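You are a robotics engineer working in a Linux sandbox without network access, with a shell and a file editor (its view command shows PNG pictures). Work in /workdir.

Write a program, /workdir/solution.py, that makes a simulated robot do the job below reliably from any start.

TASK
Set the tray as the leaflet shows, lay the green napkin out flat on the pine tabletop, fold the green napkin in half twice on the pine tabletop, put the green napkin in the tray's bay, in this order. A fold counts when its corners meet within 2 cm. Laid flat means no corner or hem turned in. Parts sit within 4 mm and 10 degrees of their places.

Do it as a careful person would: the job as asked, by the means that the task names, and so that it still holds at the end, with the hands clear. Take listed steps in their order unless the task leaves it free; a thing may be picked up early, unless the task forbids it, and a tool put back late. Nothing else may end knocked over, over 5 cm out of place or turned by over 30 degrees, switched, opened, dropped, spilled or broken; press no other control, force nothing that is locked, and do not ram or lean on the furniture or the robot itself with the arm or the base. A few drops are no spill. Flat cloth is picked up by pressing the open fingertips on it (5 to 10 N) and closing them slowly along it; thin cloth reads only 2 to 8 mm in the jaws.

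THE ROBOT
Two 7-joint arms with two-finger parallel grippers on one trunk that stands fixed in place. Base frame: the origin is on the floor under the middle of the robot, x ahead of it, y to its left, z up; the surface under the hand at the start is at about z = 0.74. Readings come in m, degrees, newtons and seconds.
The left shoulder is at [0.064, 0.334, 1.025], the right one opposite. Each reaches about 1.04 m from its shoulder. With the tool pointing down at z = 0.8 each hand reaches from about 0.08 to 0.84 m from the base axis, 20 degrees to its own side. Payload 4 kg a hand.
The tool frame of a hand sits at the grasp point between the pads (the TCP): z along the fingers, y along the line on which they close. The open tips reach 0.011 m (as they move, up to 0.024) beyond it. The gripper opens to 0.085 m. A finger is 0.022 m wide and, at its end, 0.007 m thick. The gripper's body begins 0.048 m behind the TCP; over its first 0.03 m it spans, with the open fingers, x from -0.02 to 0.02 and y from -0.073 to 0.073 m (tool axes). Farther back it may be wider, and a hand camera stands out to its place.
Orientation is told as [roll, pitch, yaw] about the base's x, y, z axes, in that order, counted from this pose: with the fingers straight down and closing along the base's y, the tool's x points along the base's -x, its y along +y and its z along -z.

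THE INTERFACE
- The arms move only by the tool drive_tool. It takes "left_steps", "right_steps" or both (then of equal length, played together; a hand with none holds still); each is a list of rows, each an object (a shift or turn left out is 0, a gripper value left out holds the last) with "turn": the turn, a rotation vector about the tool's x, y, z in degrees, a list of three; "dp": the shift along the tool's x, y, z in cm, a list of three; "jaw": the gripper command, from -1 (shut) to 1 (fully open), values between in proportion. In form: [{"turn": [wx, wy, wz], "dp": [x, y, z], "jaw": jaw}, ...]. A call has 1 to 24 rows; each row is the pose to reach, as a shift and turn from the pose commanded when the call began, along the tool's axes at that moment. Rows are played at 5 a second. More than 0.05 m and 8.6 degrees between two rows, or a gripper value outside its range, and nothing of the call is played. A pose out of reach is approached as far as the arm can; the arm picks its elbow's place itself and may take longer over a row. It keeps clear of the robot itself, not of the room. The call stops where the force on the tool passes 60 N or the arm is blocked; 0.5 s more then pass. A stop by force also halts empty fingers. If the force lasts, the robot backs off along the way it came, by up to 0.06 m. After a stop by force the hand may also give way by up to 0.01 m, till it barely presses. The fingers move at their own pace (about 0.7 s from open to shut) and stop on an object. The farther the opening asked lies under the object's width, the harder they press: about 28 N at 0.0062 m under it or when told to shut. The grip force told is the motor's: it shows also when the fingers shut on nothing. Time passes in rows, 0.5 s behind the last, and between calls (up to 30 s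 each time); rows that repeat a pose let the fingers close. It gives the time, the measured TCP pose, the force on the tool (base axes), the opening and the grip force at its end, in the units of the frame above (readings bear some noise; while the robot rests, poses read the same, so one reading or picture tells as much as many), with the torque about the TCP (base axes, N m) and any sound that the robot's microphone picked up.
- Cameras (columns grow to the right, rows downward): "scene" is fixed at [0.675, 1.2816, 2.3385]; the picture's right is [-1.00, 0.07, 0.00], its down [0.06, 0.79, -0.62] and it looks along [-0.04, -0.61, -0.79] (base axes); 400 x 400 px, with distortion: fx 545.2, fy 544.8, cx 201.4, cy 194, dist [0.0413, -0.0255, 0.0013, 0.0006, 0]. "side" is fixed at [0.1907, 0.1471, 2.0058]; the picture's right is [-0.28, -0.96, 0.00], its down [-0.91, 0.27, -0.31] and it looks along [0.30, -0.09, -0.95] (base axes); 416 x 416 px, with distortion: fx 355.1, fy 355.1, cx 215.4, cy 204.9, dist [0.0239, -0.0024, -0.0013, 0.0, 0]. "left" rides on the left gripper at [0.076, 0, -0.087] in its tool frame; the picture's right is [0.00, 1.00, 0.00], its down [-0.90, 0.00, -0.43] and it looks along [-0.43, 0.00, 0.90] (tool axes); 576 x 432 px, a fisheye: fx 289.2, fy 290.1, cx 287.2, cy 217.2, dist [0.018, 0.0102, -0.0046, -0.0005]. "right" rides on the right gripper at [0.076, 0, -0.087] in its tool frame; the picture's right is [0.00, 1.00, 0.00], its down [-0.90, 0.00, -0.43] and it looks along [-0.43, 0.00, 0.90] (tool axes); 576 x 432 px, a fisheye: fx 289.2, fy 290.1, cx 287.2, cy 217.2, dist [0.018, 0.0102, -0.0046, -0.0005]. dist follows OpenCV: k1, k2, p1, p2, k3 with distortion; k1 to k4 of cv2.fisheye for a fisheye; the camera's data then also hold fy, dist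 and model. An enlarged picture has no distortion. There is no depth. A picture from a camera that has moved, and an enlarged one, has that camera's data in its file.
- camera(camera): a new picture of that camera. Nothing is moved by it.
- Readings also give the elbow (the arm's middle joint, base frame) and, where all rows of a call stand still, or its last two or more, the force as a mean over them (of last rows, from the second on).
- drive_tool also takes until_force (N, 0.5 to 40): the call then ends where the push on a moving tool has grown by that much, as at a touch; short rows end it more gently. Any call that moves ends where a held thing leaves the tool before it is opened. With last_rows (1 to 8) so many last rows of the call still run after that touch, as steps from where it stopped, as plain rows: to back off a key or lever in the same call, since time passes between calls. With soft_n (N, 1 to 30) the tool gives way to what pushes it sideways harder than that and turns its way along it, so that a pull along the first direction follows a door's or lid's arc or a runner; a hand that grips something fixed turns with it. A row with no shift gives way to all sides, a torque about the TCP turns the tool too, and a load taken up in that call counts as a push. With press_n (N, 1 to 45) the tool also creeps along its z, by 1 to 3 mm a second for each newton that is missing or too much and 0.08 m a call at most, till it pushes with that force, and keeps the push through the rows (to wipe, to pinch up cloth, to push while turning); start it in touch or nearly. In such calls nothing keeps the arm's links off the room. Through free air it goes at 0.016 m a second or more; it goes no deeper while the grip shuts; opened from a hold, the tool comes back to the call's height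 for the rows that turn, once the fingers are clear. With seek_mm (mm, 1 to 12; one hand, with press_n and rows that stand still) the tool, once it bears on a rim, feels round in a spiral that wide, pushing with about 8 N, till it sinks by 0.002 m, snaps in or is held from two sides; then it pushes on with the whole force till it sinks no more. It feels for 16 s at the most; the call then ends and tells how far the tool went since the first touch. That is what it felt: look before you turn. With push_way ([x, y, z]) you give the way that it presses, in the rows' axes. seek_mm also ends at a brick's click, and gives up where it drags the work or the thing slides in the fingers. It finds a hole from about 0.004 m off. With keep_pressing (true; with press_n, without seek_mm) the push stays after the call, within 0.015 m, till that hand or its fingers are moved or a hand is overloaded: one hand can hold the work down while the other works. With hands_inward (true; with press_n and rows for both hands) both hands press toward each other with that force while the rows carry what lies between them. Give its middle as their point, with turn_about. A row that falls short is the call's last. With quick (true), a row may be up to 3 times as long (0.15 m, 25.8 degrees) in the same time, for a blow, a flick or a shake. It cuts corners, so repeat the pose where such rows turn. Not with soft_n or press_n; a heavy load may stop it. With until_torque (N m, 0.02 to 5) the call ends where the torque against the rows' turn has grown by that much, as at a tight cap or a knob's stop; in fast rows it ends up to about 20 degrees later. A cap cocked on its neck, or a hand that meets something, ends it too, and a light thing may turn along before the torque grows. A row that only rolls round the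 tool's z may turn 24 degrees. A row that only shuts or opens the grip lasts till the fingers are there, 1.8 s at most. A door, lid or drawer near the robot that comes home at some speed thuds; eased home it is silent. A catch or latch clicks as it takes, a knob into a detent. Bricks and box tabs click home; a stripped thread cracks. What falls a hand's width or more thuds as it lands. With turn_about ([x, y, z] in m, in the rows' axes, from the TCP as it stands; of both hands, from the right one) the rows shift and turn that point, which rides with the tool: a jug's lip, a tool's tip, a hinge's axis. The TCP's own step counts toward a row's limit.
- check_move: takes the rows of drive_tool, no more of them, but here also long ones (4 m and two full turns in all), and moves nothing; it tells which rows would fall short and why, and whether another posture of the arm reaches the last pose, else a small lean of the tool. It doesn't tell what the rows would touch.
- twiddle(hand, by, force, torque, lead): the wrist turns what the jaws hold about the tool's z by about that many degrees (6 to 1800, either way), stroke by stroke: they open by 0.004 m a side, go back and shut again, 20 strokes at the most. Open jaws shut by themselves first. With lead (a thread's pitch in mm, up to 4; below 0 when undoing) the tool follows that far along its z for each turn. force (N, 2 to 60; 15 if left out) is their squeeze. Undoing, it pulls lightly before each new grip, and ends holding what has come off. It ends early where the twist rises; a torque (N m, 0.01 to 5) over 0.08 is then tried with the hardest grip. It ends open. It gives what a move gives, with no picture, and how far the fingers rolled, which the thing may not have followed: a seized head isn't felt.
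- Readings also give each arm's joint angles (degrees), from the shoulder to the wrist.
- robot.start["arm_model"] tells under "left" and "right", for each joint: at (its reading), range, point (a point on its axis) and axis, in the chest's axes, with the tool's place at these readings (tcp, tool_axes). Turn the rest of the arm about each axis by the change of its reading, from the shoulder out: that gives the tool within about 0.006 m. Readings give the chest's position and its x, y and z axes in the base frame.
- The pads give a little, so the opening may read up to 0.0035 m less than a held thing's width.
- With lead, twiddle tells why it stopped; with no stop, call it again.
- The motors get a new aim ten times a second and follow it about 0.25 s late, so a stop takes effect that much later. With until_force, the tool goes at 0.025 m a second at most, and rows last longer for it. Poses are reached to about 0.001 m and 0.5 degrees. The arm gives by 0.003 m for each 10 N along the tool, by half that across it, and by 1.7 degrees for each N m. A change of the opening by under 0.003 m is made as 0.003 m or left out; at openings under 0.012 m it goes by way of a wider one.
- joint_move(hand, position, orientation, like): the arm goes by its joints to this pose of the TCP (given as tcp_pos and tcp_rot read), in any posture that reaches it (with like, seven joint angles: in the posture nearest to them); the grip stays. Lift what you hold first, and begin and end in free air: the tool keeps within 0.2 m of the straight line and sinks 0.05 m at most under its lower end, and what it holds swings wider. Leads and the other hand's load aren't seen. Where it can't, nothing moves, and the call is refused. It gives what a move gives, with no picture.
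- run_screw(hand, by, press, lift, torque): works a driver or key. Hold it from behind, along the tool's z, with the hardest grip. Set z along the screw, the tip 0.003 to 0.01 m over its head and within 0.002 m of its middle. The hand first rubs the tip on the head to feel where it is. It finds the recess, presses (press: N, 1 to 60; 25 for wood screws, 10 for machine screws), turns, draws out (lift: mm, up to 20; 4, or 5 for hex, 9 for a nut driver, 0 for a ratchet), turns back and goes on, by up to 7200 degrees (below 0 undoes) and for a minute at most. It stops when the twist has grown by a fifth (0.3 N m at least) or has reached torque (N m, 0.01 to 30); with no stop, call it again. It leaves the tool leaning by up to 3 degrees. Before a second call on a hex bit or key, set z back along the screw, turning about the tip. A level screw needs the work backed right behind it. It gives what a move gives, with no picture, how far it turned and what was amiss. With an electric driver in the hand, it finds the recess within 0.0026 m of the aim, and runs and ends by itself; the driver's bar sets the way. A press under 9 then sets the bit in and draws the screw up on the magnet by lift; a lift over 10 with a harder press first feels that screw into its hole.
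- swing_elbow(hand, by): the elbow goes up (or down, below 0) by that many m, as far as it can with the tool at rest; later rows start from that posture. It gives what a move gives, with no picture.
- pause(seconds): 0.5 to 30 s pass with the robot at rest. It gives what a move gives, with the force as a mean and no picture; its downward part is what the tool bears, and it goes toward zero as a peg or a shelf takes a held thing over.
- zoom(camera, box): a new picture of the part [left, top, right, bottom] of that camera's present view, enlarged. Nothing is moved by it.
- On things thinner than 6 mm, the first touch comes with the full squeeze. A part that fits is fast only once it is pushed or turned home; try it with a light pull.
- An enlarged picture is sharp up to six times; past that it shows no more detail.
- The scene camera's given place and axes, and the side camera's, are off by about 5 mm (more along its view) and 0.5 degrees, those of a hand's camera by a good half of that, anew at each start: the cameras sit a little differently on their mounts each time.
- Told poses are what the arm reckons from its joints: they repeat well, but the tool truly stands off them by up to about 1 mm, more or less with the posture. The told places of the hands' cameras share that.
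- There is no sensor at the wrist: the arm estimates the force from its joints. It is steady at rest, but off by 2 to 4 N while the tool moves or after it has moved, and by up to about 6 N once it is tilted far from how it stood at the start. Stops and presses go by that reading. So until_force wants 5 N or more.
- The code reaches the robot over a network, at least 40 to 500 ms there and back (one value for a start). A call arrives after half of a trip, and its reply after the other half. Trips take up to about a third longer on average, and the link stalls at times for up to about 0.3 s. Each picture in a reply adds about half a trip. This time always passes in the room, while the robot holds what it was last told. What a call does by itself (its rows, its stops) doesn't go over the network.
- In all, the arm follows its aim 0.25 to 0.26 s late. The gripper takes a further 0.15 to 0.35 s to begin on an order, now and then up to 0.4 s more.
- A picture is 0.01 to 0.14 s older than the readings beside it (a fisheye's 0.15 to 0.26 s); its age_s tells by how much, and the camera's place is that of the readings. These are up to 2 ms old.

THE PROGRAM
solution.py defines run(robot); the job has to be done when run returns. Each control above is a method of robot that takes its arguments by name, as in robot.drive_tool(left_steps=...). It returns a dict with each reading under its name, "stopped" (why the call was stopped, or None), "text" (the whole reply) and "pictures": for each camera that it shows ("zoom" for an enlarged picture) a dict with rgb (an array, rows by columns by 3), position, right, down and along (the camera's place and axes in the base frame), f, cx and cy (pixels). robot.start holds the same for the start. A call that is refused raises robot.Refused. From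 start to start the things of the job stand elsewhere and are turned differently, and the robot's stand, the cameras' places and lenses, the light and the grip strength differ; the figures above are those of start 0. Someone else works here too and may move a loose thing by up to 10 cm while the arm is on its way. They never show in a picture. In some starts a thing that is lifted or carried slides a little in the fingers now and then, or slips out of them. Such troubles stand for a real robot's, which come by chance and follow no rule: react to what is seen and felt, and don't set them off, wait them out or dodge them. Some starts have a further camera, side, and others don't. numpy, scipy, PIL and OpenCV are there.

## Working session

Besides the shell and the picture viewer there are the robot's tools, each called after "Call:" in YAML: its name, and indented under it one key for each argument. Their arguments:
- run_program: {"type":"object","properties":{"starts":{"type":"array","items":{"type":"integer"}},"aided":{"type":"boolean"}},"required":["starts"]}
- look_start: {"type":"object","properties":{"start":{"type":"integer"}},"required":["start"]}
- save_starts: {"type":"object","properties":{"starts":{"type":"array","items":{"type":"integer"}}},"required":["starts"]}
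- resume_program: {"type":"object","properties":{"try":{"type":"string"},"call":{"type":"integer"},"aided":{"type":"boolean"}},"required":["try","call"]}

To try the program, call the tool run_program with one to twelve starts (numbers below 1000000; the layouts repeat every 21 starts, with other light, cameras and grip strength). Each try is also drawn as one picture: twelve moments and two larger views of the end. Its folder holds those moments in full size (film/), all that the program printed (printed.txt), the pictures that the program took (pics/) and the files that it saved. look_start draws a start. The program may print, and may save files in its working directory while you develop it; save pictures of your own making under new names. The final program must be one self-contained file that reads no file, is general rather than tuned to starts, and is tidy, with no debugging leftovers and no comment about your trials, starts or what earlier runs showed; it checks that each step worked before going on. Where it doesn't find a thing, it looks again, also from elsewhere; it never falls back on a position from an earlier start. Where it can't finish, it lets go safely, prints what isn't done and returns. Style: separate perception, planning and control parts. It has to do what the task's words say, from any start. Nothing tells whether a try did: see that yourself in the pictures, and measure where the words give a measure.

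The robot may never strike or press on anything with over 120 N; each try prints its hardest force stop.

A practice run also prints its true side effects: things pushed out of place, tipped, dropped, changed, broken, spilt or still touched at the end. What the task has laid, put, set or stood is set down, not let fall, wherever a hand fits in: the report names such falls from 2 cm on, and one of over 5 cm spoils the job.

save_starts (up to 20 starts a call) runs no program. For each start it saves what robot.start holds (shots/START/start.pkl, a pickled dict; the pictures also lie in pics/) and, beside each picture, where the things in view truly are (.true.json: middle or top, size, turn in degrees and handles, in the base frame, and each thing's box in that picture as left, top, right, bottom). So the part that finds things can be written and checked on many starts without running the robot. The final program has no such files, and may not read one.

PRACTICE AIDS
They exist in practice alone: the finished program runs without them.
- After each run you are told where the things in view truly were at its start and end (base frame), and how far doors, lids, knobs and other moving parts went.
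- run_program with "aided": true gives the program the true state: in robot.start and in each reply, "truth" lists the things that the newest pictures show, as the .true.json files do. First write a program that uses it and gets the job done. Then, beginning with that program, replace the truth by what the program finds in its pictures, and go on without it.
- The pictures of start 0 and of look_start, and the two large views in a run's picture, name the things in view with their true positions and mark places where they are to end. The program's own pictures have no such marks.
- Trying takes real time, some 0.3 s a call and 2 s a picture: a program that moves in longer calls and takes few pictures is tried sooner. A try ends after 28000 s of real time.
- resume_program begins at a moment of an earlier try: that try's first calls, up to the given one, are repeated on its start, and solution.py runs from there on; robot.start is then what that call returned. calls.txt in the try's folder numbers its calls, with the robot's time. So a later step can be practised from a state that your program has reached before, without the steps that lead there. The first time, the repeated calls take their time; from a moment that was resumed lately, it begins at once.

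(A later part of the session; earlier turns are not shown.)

```bash
cd /workdir && ls -la src dev && wc -l src/*.py && cat src/p0_head.py src/p1_camera.py
```

```text
dev:
total 5220
drwxr-xr-x 2 agent agent    4096 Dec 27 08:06 .
drwxr-xr-x 8 agent agent    4096 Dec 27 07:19 ..
-rw-r--r-- 1 agent agent 2995616 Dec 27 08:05 a.png
-rw-r--r-- 1 agent agent 2224557 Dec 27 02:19 b.png
-rw-r--r-- 1 agent agent    6567 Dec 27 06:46 b2.py
-rw-r--r-- 1 agent agent    5656 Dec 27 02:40 base.py
-rw-r--r-- 1 agent agent    3091 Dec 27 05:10 c2.py
-rw-r--r-- 1 agent agent    5095 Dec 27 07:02 c3.py
-rw-r--r-- 1 agent agent    2102 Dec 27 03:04 cloth.py
-rw-r--r-- 1 agent agent    1408 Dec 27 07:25 dbg.py
-rw-r--r-- 1 agent agent    2820 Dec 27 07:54 lib.py
-rw-r--r-- 1 agent agent    3900 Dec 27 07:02 m.py
-rw-r--r-- 1 agent agent     729 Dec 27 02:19 mont.py
-rw-r--r-- 1 agent agent     799 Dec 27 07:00 recs.py
-rw-r--r-- 1 agent agent     890 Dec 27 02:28 show.py
-rw-r--r-- 1 agent agent     646 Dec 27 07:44 t1.py
-rw-r--r-- 1 agent agent    1681 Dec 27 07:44 t2.py
-rw-r--r-- 1 agent agent     956 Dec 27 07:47 t3.py
-rw-r--r-- 1 agent agent    1095 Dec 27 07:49 t4.py
-rw-r--r-- 1 agent agent     819 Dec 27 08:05 t5.py
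-rw-r--r-- 1 agent agent    1191 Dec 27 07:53 t6.py
-rw-r--r-- 1 agent agent     999 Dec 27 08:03 t7.py
-rw-r--r-- 1 agent agent    1998 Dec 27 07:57 t8.py
-rw-r--r-- 1 agent agent    1461 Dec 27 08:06 t9.py
-rw-r--r-- 1 agent agent     364 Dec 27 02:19 truth.py
-rw-r--r-- 1 agent agent     557 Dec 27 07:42 v.py
-rw-r--r-- 1 agent agent    6100 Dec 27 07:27 x1.py

src:
total 64
drwxr-xr-x 2 agent agent 4096 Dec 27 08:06 .
drwxr-xr-x 8 agent agent 4096 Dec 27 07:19 ..
-rw-r--r-- 1 agent agent 5830 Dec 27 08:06 p0_head.py
-rw-r--r-- 1 agent agent 8926 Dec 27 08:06 p1_camera.py
-rw-r--r-- 1 agent agent 2429 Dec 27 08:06 p2_tray.py
-rw-r--r-- 1 agent agent 4803 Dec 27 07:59 p3_parts.py
-rw-r--r-- 1 agent agent 5124 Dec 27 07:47 q1_poses.py
-rw-r--r-- 1 agent agent 4326 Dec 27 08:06 q2_grasps.py
-rw-r--r-- 1 agent agent 5070 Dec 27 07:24 r1_arms.py
  154 src/p0_head.py
  169 src/p1_camera.py
   45 src/p2_tray.py
   89 src/p3_parts.py
  103 src/q1_poses.py
  100 src/q2_grasps.py
   97 src/r1_arms.py
  757 total
"""Sets the guest tray as its leaflet shows, folds the napkin twice and lays it in the tray's bay.

Lengths are in metres and angles in degrees, in the robot's base frame.
"""
from dataclasses import dataclass, replace

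import cv2
import numpy as np
from scipy import ndimage, optimize
from scipy.spatial.transform import Rotation as Rot

# ======================================================================================================
# The robot and the things of the job
# ======================================================================================================

HANDS = ('left', 'right')
SHOULDER = {'left': np.array([0.064, 0.334, 1.025]), 'right': np.array([0.064, -0.334, 1.025])}
UPPER_ARM, FOREARM, HAND_LENGTH = 0.4208, 0.3143, 0.3095
FULL_GAP = 0.085
CARRY_RISE = 0.09
CAMERA_SEAT = np.array([0.076, 0.0, -0.087])
CAMERA_AXES = np.array([[0, 1, 0], [-0.9026, 0, -0.4304], [-0.4304, 0, 0.9026]]).T
UP = np.array([0.0, 0.0, 1.0])

TABLE_Z = 0.740
TRAY_TOP = TABLE_Z + 0.026
TRAY_HALF = np.array([0.180, 0.115])
BAY_CENTRE, BAY_HALF, BAY_Z = np.array([-0.0625, 0.0]), np.array([0.1113, 0.108]), TABLE_Z + 0.008
WELLS = [(0.138, 0.074, 0.0245), (0.138, -0.074, 0.0245), (0.0795, 0.027, 0.0215), (0.0795, -0.027, 0.0215),
         (0.0795, 0.081, 0.0175), (0.0795, -0.081, 0.0175)]
SLOT, SLOT_HALF = (0.142, 0.0), (0.0015, 0.030)
LEAFLET_HALF, LEAFLET_HEIGHT = np.array([0.097, 0.210]), 0.265
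PINE_TINT, WALNUT_TINT, PAPER_TINT = np.array([0.18, 0.31]), np.array([0.12, -0.05]), np.array([-0.12, -0.20])


@dataclass(frozen=True)
class Kind:
    """A kind of part. grip is the height at which the pads take it; profile gives the radii and heights of what
    shows the tint; grooves are the bearings of a pumpkin's grooves as it stands in the leaflet."""
    name: str
    radius: float
    height: float
    grip: float
    tint: tuple
    profile: tuple = ()
    grooves: tuple = ()


PUMPKIN_PROFILE = ((0.009, 0.0), (0.015, 0.005), (0.0185, 0.011), (0.0193, 0.018), (0.0186, 0.024), (0.016, 0.030), (0.010, 0.034))
CAP_PROFILE = ((0.0135, 0.047), (0.0135, 0.052), (0.011, 0.056), (0.006, 0.058))
CUP = Kind('copper cup', 0.023, 0.040, 0.029, (0.30, 0.15), ((0.0231, 0.0), (0.0232, 0.041)))
CANDLE = Kind('votive candle', 0.018, 0.063, 0.056, (-0.07, -0.06), ((0.018, 0.0), (0.018, 0.063)))
CARD = Kind('thanks card', 0.029, 0.060, 0.050, (-0.08, -0.10))
WHITE_PUMPKIN = Kind('mini white pumpkin', 0.0195, 0.033, 0.024, (-0.08, -0.09), PUMPKIN_PROFILE,
                     (25, 54, 90, 120, 166, 201, 239, 266, 305, 340))
ORANGE_PUMPKIN = Kind('mini orange pumpkin', 0.0195, 0.034, 0.024, (0.35, 0.35), PUMPKIN_PROFILE,
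                      (18, 58, 90, 124, 155, 202, 238, 273, 301, 340))
SALT = Kind('salt shaker', 0.016, 0.058, 0.038, (0.03, 0.35), CAP_PROFILE)
PEPPER = Kind('pepper shaker', 0.016, 0.058, 0.038, (0.03, 0.35), CAP_PROFILE)


@dataclass(frozen=True, eq=False)
class Part:
    """A part with the middle of its foot at a point; unturned axes are as the leaflet shows it."""
    kind: Kind
    foot: np.ndarray
    axes: np.ndarray
    support: float = 1.0

    @property
    def yaw(self):
        return bearing(self.axes[:, 0])

    def points(self, local):
        return self.foot + local @ self.axes.T


@dataclass(frozen=True)
class Frame:
    """A place and a turn on the table."""
    x: float
    y: float
    yaw: float

    def point(self, local, z):
        local = np.asarray(local, float)
        return (np.array([self.x, self.y, 0]) + local[..., :1] * unit(self.yaw) + local[..., 1:2] * unit(self.yaw + 90)
                + np.asarray(z)[..., None] * UP)

    def local(self, points):
        offset = np.asarray(points)[..., :2] - [self.x, self.y]
        return np.stack([offset @ unit(self.yaw)[:2], offset @ unit(self.yaw + 90)[:2]], -1)


class Trouble(Exception):
    """A step did not work."""


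def unit(angle):
    angle = np.radians(angle)
    return np.stack([np.cos(angle), np.sin(angle), 0 * angle], -1)


def bearing(vector):
    return np.degrees(np.arctan2(vector[..., 1], vector[..., 0]))


def wrap(angle, period=360):
    return (angle + period / 2) % period - period / 2


def norm(vector):
    return np.linalg.norm(vector, axis=-1)


def direction(vector):
    return vector / norm(vector)[..., None]


def yaw_axes(yaw):
    return Rot.from_euler('z', yaw, degrees=True).as_matrix()


def argmax(array):
    return np.unravel_index(np.argmax(array), array.shape)


def grid(xs, ys, cell):
    return np.stack(np.meshgrid(np.arange(*xs, cell), np.arange(*ys, cell), indexing='ij'), -1)


def ring(radius, z, count=48):
    return unit(np.linspace(0, 360, count, endpoint=False)) * radius + z * UP


def box(half, levels):
    return np.array([(x * half[0], y * half[1], z) for z in levels for x, y in ((1, 1), (-1, 1), (-1, -1), (1, -1))])


def tip_length(gap):
    """How far the fingertips reach beyond the TCP at an opening."""
    return np.interp(gap, [0, 0.02, 0.035, 0.05, 0.07, FULL_GAP], [0.0245, 0.024, 0.0228, 0.0207, 0.016, 0.011])


def hand_pieces(gap):
    """Convex pieces that make up the fingers and the palm at an opening, as points in the hand's own axes."""
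    def section(back, side):
        thick = np.interp(back, [0, 0.015, 0.0375, 0.051, 0.085], [0.007, 0.009, 0.016, 0.032, 0.067 - gap / 2])
        wide = np.interp(back, [0.025, 0.035, 0.055], [0.011, 0.014, 0.020])
        inner = np.interp(back, [0.045, 0.07], [gap / 2, 0.005])
        return [(x, side * y, tip_length(gap) - back) for x in (-wide, 0, wide) for y in np.linspace(inner, gap / 2 + thick, 3)]

    fingers = [np.array(section(back, side) + section(back + 0.0085, side)) for back in np.r_[0:0.08:0.0085] for side in (-1, 1)]
    return fingers + [ring(0.038, -0.075, 12), np.vstack([box((0.02, y), [-0.048, -0.075]) for y in (0.01, 0.03)])]


# ======================================================================================================
# Perception
# ======================================================================================================
# Things are told from the table by their tint, the logarithms of red over green and of green over blue,
# which neither the wood's grain nor shadows change much. Tints are counted from the table's own.

@dataclass
class Camera:
    """What has been learnt of a hand camera: its seat's error (shift, turn) and the table's tint in it."""
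    mount: np.ndarray
    table_tint: np.ndarray = None


class Picture:
    """One picture of a hand camera, placed by the hand's own reading."""

    def __init__(self, data, camera, tcp, gap):
        self.camera = camera
        self.height, self.width = data['rgb'].shape[:2]
        self.focal = np.array([data['f'], data.get('fy', data['f'])])
        self.centre = np.array([data['cx'], data['cy']])
        self.lens = np.array(data['dist']) if data.get('model') == 'fisheye' else None
        self.told_axes = Rot.from_matrix(np.c_[data['right'], data['down'], data['along']])
        self.told_position = tcp + self.told_axes.apply(CAMERA_SEAT @ CAMERA_AXES)
        self.clear = self._clear_of_hand(gap)
        logs = np.log(cv2.GaussianBlur(np.asarray(data['rgb'], np.float32), (0, 0), 0.8) + 6)
        red = logs[..., 0]
        self.glare = np.clip((red - max(red.max() - 0.12, np.median(red) + 0.12)) / 0.08, 0, 1)
        self.shade = logs.mean(-1)
        self.tint = logs[..., :2] - logs[..., 1:]
        if camera.table_tint is None:
            camera.table_tint = self._table_tint()
        self.tint -= camera.table_tint

    @property
    def position(self):
        return self.told_position + self.told_axes.apply(self.camera.mount[:3])

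    @property
    def axes(self):
        return (self.told_axes * Rot.from_rotvec(self.camera.mount[3:])).as_matrix()

    def project(self, points):
        local = (np.asarray(points, float) - self.position) @ self.axes
        flat, depth = local[..., :2], local[..., 2:]
        if self.lens is None:
            return np.clip(flat / np.maximum(depth, 1e-4), -9, 9) * self.focal + self.centre
        radius = norm(flat)[..., None] + 1e-12
        angle = np.minimum(np.arctan2(radius, depth), 1.5)
        return flat / radius * angle * np.polyval(np.r_[self.lens[3::-1], 1], angle ** 2) * self.focal + self.centre

    def sample(self, image, points, border=cv2.BORDER_REPLICATE):
        """Values of an image of this picture's size at points in space."""
        pixels = self.project(points).astype(np.float32)
        grid = pixels.reshape(-1, pixels.shape[-2], 2)
        values = cv2.remap(image, grid[..., 0], grid[..., 1], cv2.INTER_LINEAR, borderMode=border)
        return values.reshape(pixels.shape[:-1] + image.shape[2:])

    def sees(self, points):
        return self.sample(self.clear, points, cv2.BORDER_CONSTANT) > 0.99

    def tinged(self, tint):
        """How far each pixel lies from the table's tint (0) toward another (1)."""
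        return self.tint @ np.float32(tint / np.dot(tint, tint))

    def likeness(self, tint):
        """From 0 to 1, how much each pixel looks like a tint."""
        return np.clip(self.tinged(tint) - abs(self.tinged([-tint[1], tint[0]])), 0, 1)

    def _clear_of_hand(self, gap):
        clear = np.ones((self.height, self.width), np.float32)
        if self.lens is not None:
            rows, columns = np.indices(clear.shape)
            clear[np.hypot(columns - self.centre[0], rows - self.centre[1]) > 1.07 * self.focal[0]] = 0
        for piece in hand_pieces(gap):
            pixels = self.project(self.told_position + self.told_axes.apply((piece - CAMERA_SEAT) @ CAMERA_AXES))
            cv2.fillConvexPoly(clear, cv2.convexHull(pixels.astype(np.int32)), 0)
        return clear

    def _table_tint(self):
        below = Frame(*self.position[:2], 0).point(grid((-0.25, 0.25), (-0.35, 0.35), 0.004), TABLE_Z)
        tints = self.sample(self.tint, below)[self.sees(below)]
        tint = PINE_TINT
        for spread in (0.09, 0.06, 0.04, 0.03):
            tint = np.median(np.vstack([tints[norm(tints - tint) < spread], tint]), axis=0)
        return tint


@dataclass(frozen=True, eq=False)
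class Contour:
    """Points on an edge, with the way across it in which an image falls by about 1."""
    picture: Picture
    image: np.ndarray
    points: np.ndarray
    across: np.ndarray

    def trace(self, reach):
        """How far across the edge truly lies at each point, how much the image falls there, and whether it is in view."""
        pixel = np.median(norm(self.points - self.picture.position)) / self.picture.focal[0]
        blur = max(reach / 7, pixel)
        steps = np.linspace(-1, 1, 49) * (reach + 2 * blur)
        along = np.cross(self.across, direction(self.points - self.picture.position))
        lines = self.points[:, None] + self.across[:, None] * steps[:, None]
        profile = sum(self.picture.sample(self.image, lines + side * blur * along[:, None]) for side in (-1.5, 0, 1.5)) / 3
        sigma = blur / (steps[1] - steps[0])
        fall = -3 * sigma * ndimage.gaussian_filter1d(profile, sigma, order=1, mode='nearest')
        peaks = (fall[:, 1:-1] >= fall[:, :-2]) & (fall[:, 1:-1] > fall[:, 2:])
        best = 1 + np.argmax(peaks * fall[:, 1:-1] * np.exp(-(steps[1:-1] / reach) ** 2), axis=1)
        before, peak, after = (fall[np.arange(len(best)), best + k] for k in (-1, 0, 1))
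        fine = np.clip((after - before) / np.maximum(2 * (2 * peak - before - after), 1e-9), -1, 1)
        offset = steps[best] + fine * (steps[1] - steps[0])
        seen = self.picture.sees(self.points[:, None] + self.across[:, None] * np.r_[-3, 3][:, None] * pixel).all(1)
        return offset, np.where(abs(offset) < reach, peak, 0), seen


def contour_round(picture, image, corners, spacing, falls_outward=True):
    """The contour along a convex polygon in space."""
    sides = np.roll(corners, -1, axis=0) - corners
    normals = np.cross(sides, direction(corners + sides / 2 - picture.position))
    ends = np.cumsum(norm(normals))
    stations = np.arange(spacing / 2, ends[-1], spacing)
    side = np.searchsorted(ends, stations)
    points = corners[side] + sides[side] * (1 - (ends[side] - stations) / norm(normals[side]))[:, None]
    across = direction(normals[side])
    outward = np.sum(across * (points - corners.mean(0))) > 0
    return Contour(picture, image, points, across if outward == falls_outward else -across)


def silhouette(picture, image, points, spacing):
    """The contour round a convex body."""
    local = (points - picture.position) @ picture.axes
    hull = cv2.convexHull(np.float32(local[:, :2] / np.maximum(local[:, 2:], 0.01)), returnPoints=False)
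    return contour_round(picture, image, points[hull[:, 0]], spacing)


def fit_body(contours_of, origin, axes, freedom, reaches, camera=None, tolerance=0.0008):
    """Shifts and turns a body until its contours lie on the edges in the pictures.

    freedom tells how far it may be off along and about its own axes. With a camera, that camera's seat is
    corrected too. Returns the body's place and the share of its contours that found an edge.
    """
    freedom = np.r_[freedom[:3], np.radians(freedom[3:]), [0.0015] * 3, [0.002] * 3] * np.repeat([1, camera is not None], 6)
    free = freedom > 0
    drift = np.r_[np.zeros(6), camera.mount if camera else np.zeros(6)]
    support = 0.0
    for reach in reaches:
        rows, traces = [], []
        for contour in contours_of(origin, axes):
            picture, points, across = contour.picture, contour.points, contour.across
            traces.append(contour.trace(reach))
            rows.append(np.c_[across @ axes, np.cross(points - origin, across) @ axes, -across @ picture.axes,
                              np.cross(across, points - picture.position) @ picture.axes])
        offsets, falls, seen = (np.concatenate(column) for column in zip(*traces))
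        if seen.sum() < 12:
            return origin, axes, 0.0
        slopes, offsets, falls = np.vstack(rows)[seen][:, free], offsets[seen], falls[seen]
        step = np.zeros(12)
        for scale in np.geomspace(reach, max(reach / 5, 0.0003), 6):
            weights = np.clip(falls * 2, 0, 1) / (1 + ((offsets - slopes @ step[free]) / scale) ** 2) ** 2 / 0.001 ** 2
            step[free] = np.linalg.solve(slopes.T * weights @ slopes + np.diag(freedom[free] ** -2),
                                         slopes.T * weights @ offsets - drift[free] / freedom[free] ** 2)
        drift += step
        origin, axes = origin + axes @ step[:3], axes @ Rot.from_rotvec(step[3:6]).as_matrix()
        if camera:
            camera.mount = drift[6:].copy()
        support = np.mean((falls > 0.25) & (abs(offsets - slopes @ step[free]) < tolerance))
    return origin, axes, support
```

```bash
cd /workdir && cat src/p2_tray.py src/p3_parts.py
```

```text
def tray_contours(picture, origin, axes):
    height = TRAY_TOP - TABLE_Z
    rims = [ring(radius, height) + [x, y, 0] for x, y, radius in WELLS]
    rims += [box(SLOT_HALF, [height]) + [*SLOT, 0], box(BAY_HALF, [height]) + [*BAY_CENTRE, 0]]
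    outline = silhouette(picture, picture.tint[..., 0] / 0.12, origin + box(TRAY_HALF, [0, height]) @ axes.T, 0.004)
    shade = picture.shade / 0.2
    return [outline] + [contour_round(picture, shade, origin + rim @ axes.T, 0.003, False) for rim in rims]


def fit_tray(pictures, tray, reach, camera=None, movable=True):
    """The tray's place near a guess, and how well the pictures bear it out."""
    origin, axes, support = fit_body(
        lambda *place: [contour for picture in pictures for contour in tray_contours(picture, *place)],
        tray.point((0, 0), TABLE_Z), yaw_axes(tray.yaw), np.array([0.02, 0.02, 0, 0, 0, 5]) * movable,
        np.r_[np.geomspace(reach, 0.002, 5), 0.0015, 0.0015], camera)
    return Frame(*origin[:2], bearing(axes[:, 0])), support


def find_tray(picture):
    """The tray anywhere in a picture, or None."""
    cell, best, most = 0.004, None, 0.4
    inner = np.round(2 * TRAY_HALF / cell).astype(int)
    walnut = np.clip(picture.tinged(WALNUT_TINT), 0, 1)
    for yaw in np.r_[-40:41:4]:
        cells = Frame(*picture.position[:2], yaw).point(grid((-0.5, 0.5), (-0.6, 0.6), cell), TRAY_TOP)
        votes = (2 * picture.sample(walnut, cells) - 1) * picture.sees(cells)
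        inside, around = (ndimage.uniform_filter(votes, size, mode='constant') * size.prod() for size in (inner, inner + 8))
        score = (2 * inside - around) / inner.prod()
        if score.max() > most:
            best, most = Frame(*cells[argmax(score)][:2], yaw), score.max()
    return best and fit_tray([picture], best, 0.015)[0]


def find_leaflet(picture, tray):
    """The near right corner of the leaflet's stand behind the tray, or None."""
    cells = tray.point(grid((0.185, 0.42), (-0.30, 0.30), 0.002), TABLE_Z)
    paper = ndimage.binary_opening((picture.sample(picture.tinged(PAPER_TINT), cells) > 0.4) & picture.sees(cells), np.ones((4, 4)))
    patches, count = ndimage.label(paper)
    sizes = np.bincount(patches.ravel())[1:]
    if not count or sizes.max() < 1500:
        return None
    corner = np.percentile(tray.local(cells[patches == sizes.argmax() + 1]), 0.3, axis=0) - 0.002
    return Frame(*tray.point(corner, 0)[:2], tray.yaw)


def shape_of(kind):
    if kind is CARD:
        return box((0.0012, CARD.radius), [0, CARD.height + 0.0005])
    return np.vstack([ring(radius, z) for radius, z in kind.profile])


def part_contours(picture, part, hidden):
    """The edges of a part's tint, leaving out what lies under a height over its foot."""
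    shape = shape_of(part.kind)
    shape[:, 2] = np.maximum(shape[:, 2], hidden)
    image = np.clip(picture.tinged(part.kind.tint), -0.7, 1.3)
    if part.kind in (CUP, SALT, PEPPER):
        image += (1.3 - image) * picture.glare
    return [silhouette(picture, image, part.points(shape), 0.0012)]


def fit_part(picture, part, freedom, reach, hidden=0.0):
    """A part's place near a guess; freedom is as for fit_body."""
    origin, axes, support = fit_body(
        lambda *place: part_contours(picture, Part(part.kind, *place), hidden), part.foot, part.axes, np.array(freedom),
        np.r_[np.geomspace(reach, 0.002, 4), 0.0015], tolerance=0.0012)
    return Part(part.kind, origin, axes, support)


def fit_standing(picture, part, reach):
    """The same for a part on the table, where a candle's side does not show and the card's foot is in its block."""
    hidden = {CANDLE: CANDLE.height, CARD: 0.010}.get(part.kind, 0.0)
    return fit_part(picture, part, [0.02, 0.02, 0, 0, 0, 15 * (part.kind is CARD)], reach, hidden)


def pumpkin_turn(picture, part):
    """The yaw at which a pumpkin's grooves best match the notches in its outline, and how well they do."""
    bearings = np.arange(360.0)
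    rim = part.foot + np.array([unit(bearings) * radius + 0.018 * UP for radius in np.r_[0.017:0.0196:0.0005]])
    body = picture.sample(np.clip(picture.tinged(part.kind.tint), 0, 1), rim).mean(0)
    grooves = np.exp(-(wrap(bearings[:, None] - part.kind.grooves) / 6) ** 2).sum(1)
    notches, grooves = (direction(wave - ndimage.gaussian_filter1d(wave, 14, mode='wrap')) for wave in (1e-6 * bearings - body, grooves))
    match = np.array([notches @ np.roll(grooves, turn) for turn in range(360)])
    return wrap(match.argmax()), match.max()


def has_stem(picture, part):
    top = part.foot + part.kind.height * UP
    middle = picture.sample(picture.shade, Frame(*top[:2], 0).point(grid((-0.006, 0.0061), (-0.006, 0.0061), 0.001), top[2]))
    return np.percentile(picture.sample(picture.shade, top + ring(0.011, 0)), 30) - ndimage.gaussian_filter(middle, 1.5).min() > 0.25


def shaker_brightness(picture, part):
    """How much brighter a shaker's filling is than the table round it."""
    around = unit(np.r_[0:360:6])
    facing = around[around @ direction(picture.position - part.foot) > -0.05]
    filling = part.foot + np.array([facing * 0.0152 + z * UP for z in (0.040, 0.042, 0.044)])
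    return np.median(picture.sample(picture.shade, filling)) - np.median(picture.sample(picture.shade, part.foot + around * 0.04))


def spot_parts(picture, kind, centre, half):
    """Parts of a kind that a picture shows standing on the table within a square, the surest first."""
    cell, foot_z = 0.002, TABLE_Z + (0.006 if kind is CARD else 0.0)
    x, y = np.moveaxis(grid((-0.042, 0.043), (-0.042, 0.043), cell), -1, 0)
    if kind is CARD:
        top, turns = CARD.height, np.r_[-90:90:6]
    else:
        (radius, top), turns = max(kind.profile), [0]
    cells = Frame(*centre[:2], 0).point(grid((-half - 0.04, half + 0.04), (-half - 0.04, half + 0.04), cell), foot_z + top)
    view, seen = picture.sample(picture.likeness(kind.tint), cells), picture.sees(cells)

    def mean(mask):
        return cv2.filter2D(view * seen, -1, np.float32(mask / mask.sum()))

    scores = []
    for turn in turns:
        if kind is CARD:
            across, along = np.moveaxis(Frame(0, 0, turn).local(np.dstack([x, y])), -1, 0)
            line, short = abs(across) < 0.0016, abs(along) < 0.027
            flanks = [mean(short & (abs(across - side) < 0.0016)) for side in (-0.006, 0.006)]
            scores.append(mean(line & short) - mean(line & (abs(along) > 0.033)) - np.minimum(*flanks))
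        else:
            scores.append(mean(np.hypot(x, y) < radius) - mean(abs(np.hypot(x, y) - radius - 0.006) < 0.004))
    score, turn = np.max(scores, axis=0) * seen * (abs(cells - centre)[..., :2].max(-1) < half), np.argmax(scores, axis=0)
    found = []
    for peak in zip(*np.nonzero((score == ndimage.maximum_filter(score, 15)) & (score > 0.25))):
        part = fit_standing(picture, Part(kind, cells[peak] - top * UP, yaw_axes(turns[turn[peak]])), 0.008)
        in_view = picture.sees(part.points(shape_of(kind))).mean()
        if kind in (CANDLE, WHITE_PUMPKIN) and has_stem(picture, part) != (kind is WHITE_PUMPKIN):
            continue
        found.append(replace(part, support=part.support * in_view))
    return sorted(found, key=lambda part: -part.support)
```

```bash
cd /workdir && cat src/q1_poses.py src/q2_grasps.py src/r1_arms.py
```

```text
# ======================================================================================================
# Planning
# ======================================================================================================
# A pose is [x, y, z, heading, lean x, lean y]: the TCP, the direction of the camera's side of the hand, and
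# how far the wrist leans from upright toward +x and +y.

def pose(point, heading=0.0, lean=(0.0, 0.0)):
    return np.r_[point, heading, lean[:2]].astype(float)


def shifted(q, offset):
    return q + np.r_[offset, 0, 0, 0]


def tool_axes(q):
    lean = Rot.from_rotvec([-q[5], q[4], 0], degrees=True)
    return (lean * Rot.from_euler('z', q[3], degrees=True)).as_matrix() * [1, -1, -1]


def pose_of(point, axes, near_heading):
    back = -axes[:, 2]
    lean = unit(bearing(back)) * np.degrees(np.arctan2(norm(back[:2]), back[2]))
    heading = bearing(Rot.from_rotvec([lean[1], -lean[0], 0], degrees=True).apply(axes[:, 0]))
    return pose(point, near_heading + wrap(heading - near_heading), lean)


def tips_at(point, heading, lean=(0.0, 0.0), gap=0.0, inset=0.0):
    """The pose that has the point between the fingers, inset behind their tips."""
    q = pose(point, heading, lean)
    return shifted(q, -tool_axes(q)[:, 2] * (tip_length(gap) - inset))


def posture(hand, q):
    """Joint angles for a pose with the elbow straight up, and the wrist's distance from the shoulder."""
    axes = tool_axes(q)
    wrist = q[:3] - HAND_LENGTH * axes[:, 2] - SHOULDER[hand]
    span = norm(wrist)
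    d = np.clip(span, 0.15, UPPER_ARM + FOREARM - 1e-4)
    azimuth = bearing(wrist)
    rise = np.arccos((UPPER_ARM ** 2 + d ** 2 - FOREARM ** 2) / (2 * UPPER_ARM * d))
    shoulder = np.degrees(np.arctan2(norm(wrist[:2]), wrist[2]) - rise)
    elbow = np.degrees(np.arccos((d ** 2 - UPPER_ARM ** 2 - FOREARM ** 2) / (2 * UPPER_ARM * FOREARM)))
    forearm = Rot.from_euler('ZY', [azimuth, shoulder + elbow], degrees=True).as_matrix()
    relative = forearm.T @ axes
    swivel, bend = bearing(relative[:, 2]), np.degrees(np.arccos(np.clip(relative[2, 2], -1, 1)))
    if abs(swivel) > 90:
        swivel, bend = wrap(swivel + 180), -bend
    roll = bearing((Rot.from_euler('ZY', [swivel, bend], degrees=True).as_matrix().T @ relative)[:, 0])
    plain_roll = azimuth - q[3]
    roll = plain_roll + wrap(roll + 180 - plain_roll)
    side = 1 if hand == 'left' else -1
    return np.array([-side * azimuth, shoulder, 0, elbow, side * swivel, bend, side * roll]), span


def arm_strain(hand, q):
    """0 for a comfortable pose; 1 and more for one that the arm should not be sent to."""
    joints, span = posture(hand, q)
    return max(0, (span - 0.66) / 0.058, (0.33 - span) / 0.06, (abs(joints[5]) - 95) / 17, (abs(joints[6]) - 110) / 45)


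def smooth_paths(starts, goals, step, hold):
    """Rows that take the hands together through their way points, starting and ending gently."""
    ways = {hand: np.vstack([starts[hand], goal]) for hand, goal in goals.items()}
    legs = [np.diff(way, axis=0) for way in ways.values()]
    lengths = np.max([np.maximum(norm(leg[:, :3]) / step, norm(leg[:, 3:]) / 8) for leg in legs], axis=0)
    knots = np.r_[0, np.cumsum(lengths + 1e-6)]
    count = int(np.ceil(knots[-1]))
    speed = np.r_[0.5, np.ones(count), 0.5] if count > 2 else np.ones(count)
    stations = np.r_[np.cumsum(speed) / speed.sum(), np.ones(hold)] * knots[-1]
    return {hand: np.array([np.interp(stations, knots, column) for column in way.T]).T for hand, way in ways.items()}


def in_open_view(local):
    """Whether points, given in a hand camera's axes, show in its picture clear of the open fingers."""
    flat = local[..., :2]
    u, v = np.moveaxis(flat / (norm(flat)[..., None] + 1e-9) * np.arctan2(norm(flat), local[..., 2])[..., None], -1, 0)
    return (np.hypot(u, v) < 0.95) & (v > -0.70) & ((v < 0.10) | ((abs(u) < 0.27) & (v < 0.52)))


def view_pose(hand, points, height, heading, clearance=None):
    """A reachable pose whose camera, that high over the points, sees them from as nearly above as it can."""
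    points = np.atleast_2d(points)
    middle = points.mean(0)
    home = bearing(SHOULDER[hand] - middle)
    best, least = None, np.inf
    for back in (0, 0.03, 0.06, 0.10, 0.15, 0.20, 0.26):
        eye = middle + back * unit(home) + height * UP
        for pitch in (0, -12, -24):
            for lean in (0, 10, 20, 30, 40, -15):
                q = pose(eye, heading, pitch * unit(heading) + lean * unit(home))
                axes = tool_axes(q)
                q[:3] -= axes @ CAMERA_SEAT
                local = (points - eye) @ axes @ CAMERA_AXES
                off_centre = norm(local.mean(0)[:2] / local.mean(0)[2] - [0, -0.2])
                cost = 20 * (1 - in_open_view(local).mean()) + 6 * back / height + 2 * off_centre + norm(q[4:]) / 100
                if cost >= least:
                    continue
                strain = arm_strain(hand, q)
                if strain < 1 and cost + strain / 2 < least and (clearance is None or clearance(q) > 0.02):
                    best, least = q, cost + strain / 2
    return best


def hand_points(gap):
    """Points on the outside of the hand, its camera and the wrist, in the hand's own axes."""
    wrist = [ring(radius, -back, 12) for back, radius in ((0.10, 0.05), (0.14, 0.055), (0.19, 0.065), (0.25, 0.05), (0.31, 0.06))]
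    return np.vstack(hand_pieces(gap) + wrist + [CAMERA_SEAT + box((0.023, 0.022), [-0.03, 0.015])])


@dataclass(frozen=True)
class Solid:
    """An upright box with rounded corners. Without sides it is a cylinder, with a taper a wedge."""
    frame: Frame
    half: tuple
    radius: float
    top: float
    taper: float = 0.0

    def distance(self, points):
        outside = abs(self.frame.local(points)) - self.half
        outside[..., 0] = (outside[..., 0] + self.taper * (points[..., 2] - TABLE_Z)) / np.hypot(1, self.taper)
        flat = norm(np.maximum(outside, 0)) + np.minimum(outside.max(-1), 0) - self.radius
        above = points[..., 2] - self.top
        return np.hypot(np.maximum(flat, 0), np.maximum(above, 0)) + np.minimum(np.maximum(flat, above), 0)


def solid_of(part):
    top = part.points(shape_of(part.kind))[:, 2].max()
    if part.kind is CARD:
        return Solid(Frame(*part.foot[:2], part.yaw), (0.001, CARD.radius), 0, top)
    return Solid(Frame(*part.foot[:2], 0), (0, 0), part.kind.radius, top)


def fixtures(tray, leaflet, wall_y):
    """The tray, the leaflet behind it and the wall at the table's right end."""
    middle = Frame(*leaflet.point(LEAFLET_HALF, 0)[:2], leaflet.yaw)
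    return [Solid(tray, TRAY_HALF, 0, TRAY_TOP), Solid(Frame(0, wall_y - 1, 0), (2, 1), 0, 2),
            Solid(middle, LEAFLET_HALF, 0, TABLE_Z + LEAFLET_HEIGHT, LEAFLET_HALF[0] / LEAFLET_HEIGHT)]


def clearance(q, outline, solids):
    points = q[:3] + outline @ tool_axes(q).T
    return min(points[:, 2].min() - TABLE_Z + 0.008, *(solid.distance(points).min() for solid in solids))


@dataclass(frozen=True)
class Grasp:
    """How the hand stands to a part: its heading at the pick, its pitch, and its turn on the way."""
    heading: float
    pitch: float
    turn: float


def open_gap(kind):
    return 2 * kind.radius + (0.009 if kind is CARD else 0.012)


def loose_gap(kind):
    return 2 * kind.radius + 0.006


def holding_pose(part, heading, pitch):
    return tips_at(part.foot + part.kind.grip * UP, heading, pitch * unit(heading), 2 * part.kind.radius, inset=0.011)


def stance_cost(part, heading, pitch, outline, solids):
    """How awkward it is to hold a part thus; infinite where the arm or the neighbours forbid it."""
    q = holding_pose(part, heading, pitch)
    strain = max(arm_strain('right', shifted(q, rise * UP)) for rise in (0, CARRY_RISE))
    if strain >= 1:
        return np.inf
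    room = clearance(q, outline, solids)
    return np.inf if room < 0.002 else strain ** 2 + 4 * max(0, 1 - room / 0.012) ** 2


def plan_grasp(part, goal, solids):
    """The least awkward grasp that serves both to pick a part up and to set it down at its goal, or None."""
    skews = np.zeros(34)
    headings = np.r_[-150:181:10]
    if part.kind is CARD:
        skews = np.tile([0, -6, 6, -12, 12], 3)
        headings = part.yaw + np.repeat([-180, 0, 180], 5) + skews
    pick_outline, place_outline = hand_points(open_gap(part.kind)), hand_points(loose_gap(part.kind))
    turn = wrap(goal.yaw - part.yaw)
    turns = [turn, turn - 360 * np.sign(turn)] if part.kind is CARD or part.kind.grooves else [None]
    best, least = None, np.inf
    for pitch in (0, -10, -20, 10, -28, 20, -35, -42, 30, -50, -57):
        cost = (pitch / 25) ** 2 * (2 if pitch > 0 else 1)
        if cost >= least:
            continue
        picks = np.array([stance_cost(part, heading, pitch, pick_outline, solids) for heading in headings]) + (skews / 6) ** 2
        for turn in turns:
            ends = headings + (turn or 0)
            places = np.array([stance_cost(goal, heading, pitch, place_outline, solids) for heading in ends])
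            total = cost + picks[:, None] + places + (abs(ends - headings[:, None]) + abs(ends - goal.yaw)) / 200
            if turn is not None:
                total = np.where(np.eye(len(headings)), total, np.inf)
            i, j = argmax(-total)
            if total[i, j] < least:
                best, least = Grasp(headings[i], pitch, ends[j] - headings[i]), total[i, j]
    return best, least
# ======================================================================================================
# Control
# ======================================================================================================

class Arms:
    """Moves the hands through poses and takes pictures with their cameras."""

    def __init__(self, robot):
        self.robot = robot
        self.reading = robot.start
        self.heading = dict.fromkeys(HANDS, 0.0)
        self.mount = {hand: np.zeros(6) for hand in HANDS}

    def pose(self, hand):
        axes = Rot.from_euler('xyz', self.reading[hand + '_tcp_rot'], degrees=True).as_matrix() * [-1, 1, -1]
        return pose_of(self.reading[hand + '_tcp_pos'], axes, self.heading[hand])

    def gap(self, hand):
        return self.reading[hand + '_finger_gap']

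    def grips(self, hand):
        return self.reading[hand + '_grasp_force'] > 12

    def stopped(self):
        return self.reading['stopped'] or ''

    def play(self, paths, gap=None, **options):
        """Plays rows of poses, in as many calls as they need, up to the first stop."""
        base = {hand: self.pose(hand) for hand in paths}
        jaw = {} if gap is None else {'jaw': float(np.clip(2 * gap / FULL_GAP - 1, -1, 1))}
        count = len(next(iter(paths.values())))
        for rows in np.array_split(np.arange(count), -(-count // 24)):
            steps = {}
            for hand, path in paths.items():
                back = tool_axes(base[hand]).T
                steps[hand + '_steps'] = [
                    dict(dp=(100 * back @ (path[row][:3] - base[hand][:3])).tolist(),
                         turn=Rot.from_matrix(back @ tool_axes(path[row])).as_rotvec(degrees=True).tolist(), **jaw)
                    for row in rows]
                self.heading[hand] = (base[hand][3] + path[rows[-1]][3]) / 2
                base[hand] = path[rows[-1]]
            self.reading = self.robot.drive_tool(**steps, **options)
            for hand in paths:
                self.heading[hand] = self.pose(hand)[3]
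                if options:
                    base[hand] = self.pose(hand)
            if self.stopped() or any(norm((self.pose(hand) - base[hand])[:3]) > 0.02 for hand in paths):
                break

    def move(self, goals, gap=None, step=0.04, hold=0, **options):
        """Takes hands through poses: {hand: pose or poses}, or a list of such with one pose a hand."""
        if isinstance(goals, list):
            goals = {hand: [goal[hand] for goal in goals] for hand in goals[0]}
        goals = {hand: np.atleast_2d(goal) for hand, goal in goals.items()}
        self.play(smooth_paths({hand: self.pose(hand) for hand in goals}, goals, step, hold), gap, **options)
        if options or ('held thing' in self.stopped() and gap is None):
            return
        if self.stopped() and 'held thing' in self.stopped():
            self.play(smooth_paths({hand: self.pose(hand) for hand in goals}, goals, step, hold), gap)
        for hand, goal in goals.items():
            if norm((self.pose(hand) - goal[-1])[:3]) > 0.015:
                raise Trouble(f'the {hand} hand fell short of its goal: {self.stopped() or "out of reach"}')

    def shift(self, hands, offset, **options):
        self.move({hand: shifted(self.pose(hand), offset) for hand in hands}, **options)

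    def wait(self, hands, rows, gap=None, **options):
        self.play({hand: [self.pose(hand)] * rows for hand in hands}, gap, **options)

    def shut(self, hands, gap=0.0):
        for rows in (3, 1, 1, 1):
            self.wait(hands, rows, gap)
            if not self.stopped() and all(self.grips(hand) for hand in hands):
                return

    def reseat(self, hand, q):
        """Goes to a pose in free air by the joints, so that the elbow ends up and the wrist unwound."""
        turn = Rot.from_matrix(tool_axes(q) * [-1, 1, -1]).as_euler('xyz', degrees=True)
        self.reading = self.robot.joint_move(hand=hand, position=q[:3].tolist(), orientation=turn.tolist(),
                                             like=posture(hand, q)[0].tolist())
        self.heading[hand] = q[3]

    def look(self, hand):
        return Picture(self.robot.camera(camera=hand)['pictures'][hand], self.mount[hand])

    def zoom(self, hand, points):
        """An enlarged picture of the part of the hand camera's view that holds the points."""
        q = self.pose(hand)
        axes = tool_axes(q)
        lens = self.robot.start['pictures'][hand]
        view = Picture({**lens, 'position': q[:3] + axes @ CAMERA_SEAT,
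                        **dict(zip(('right', 'down', 'along'), (axes @ CAMERA_AXES).T))}, self.mount[hand])
        pixels = view.project(np.reshape(points, (-1, 3)))
        half = np.clip(np.ptp(pixels, axis=0).max() / 2, 20, view.height / 2)
        middle = np.clip((pixels.min(0) + pixels.max(0)) / 2, half, [view.width - half, view.height - half])
        reply = self.robot.zoom(camera=hand, box=np.r_[middle - half, middle + half].tolist())
        return Picture(reply['pictures']['zoom'], self.mount[hand])
```

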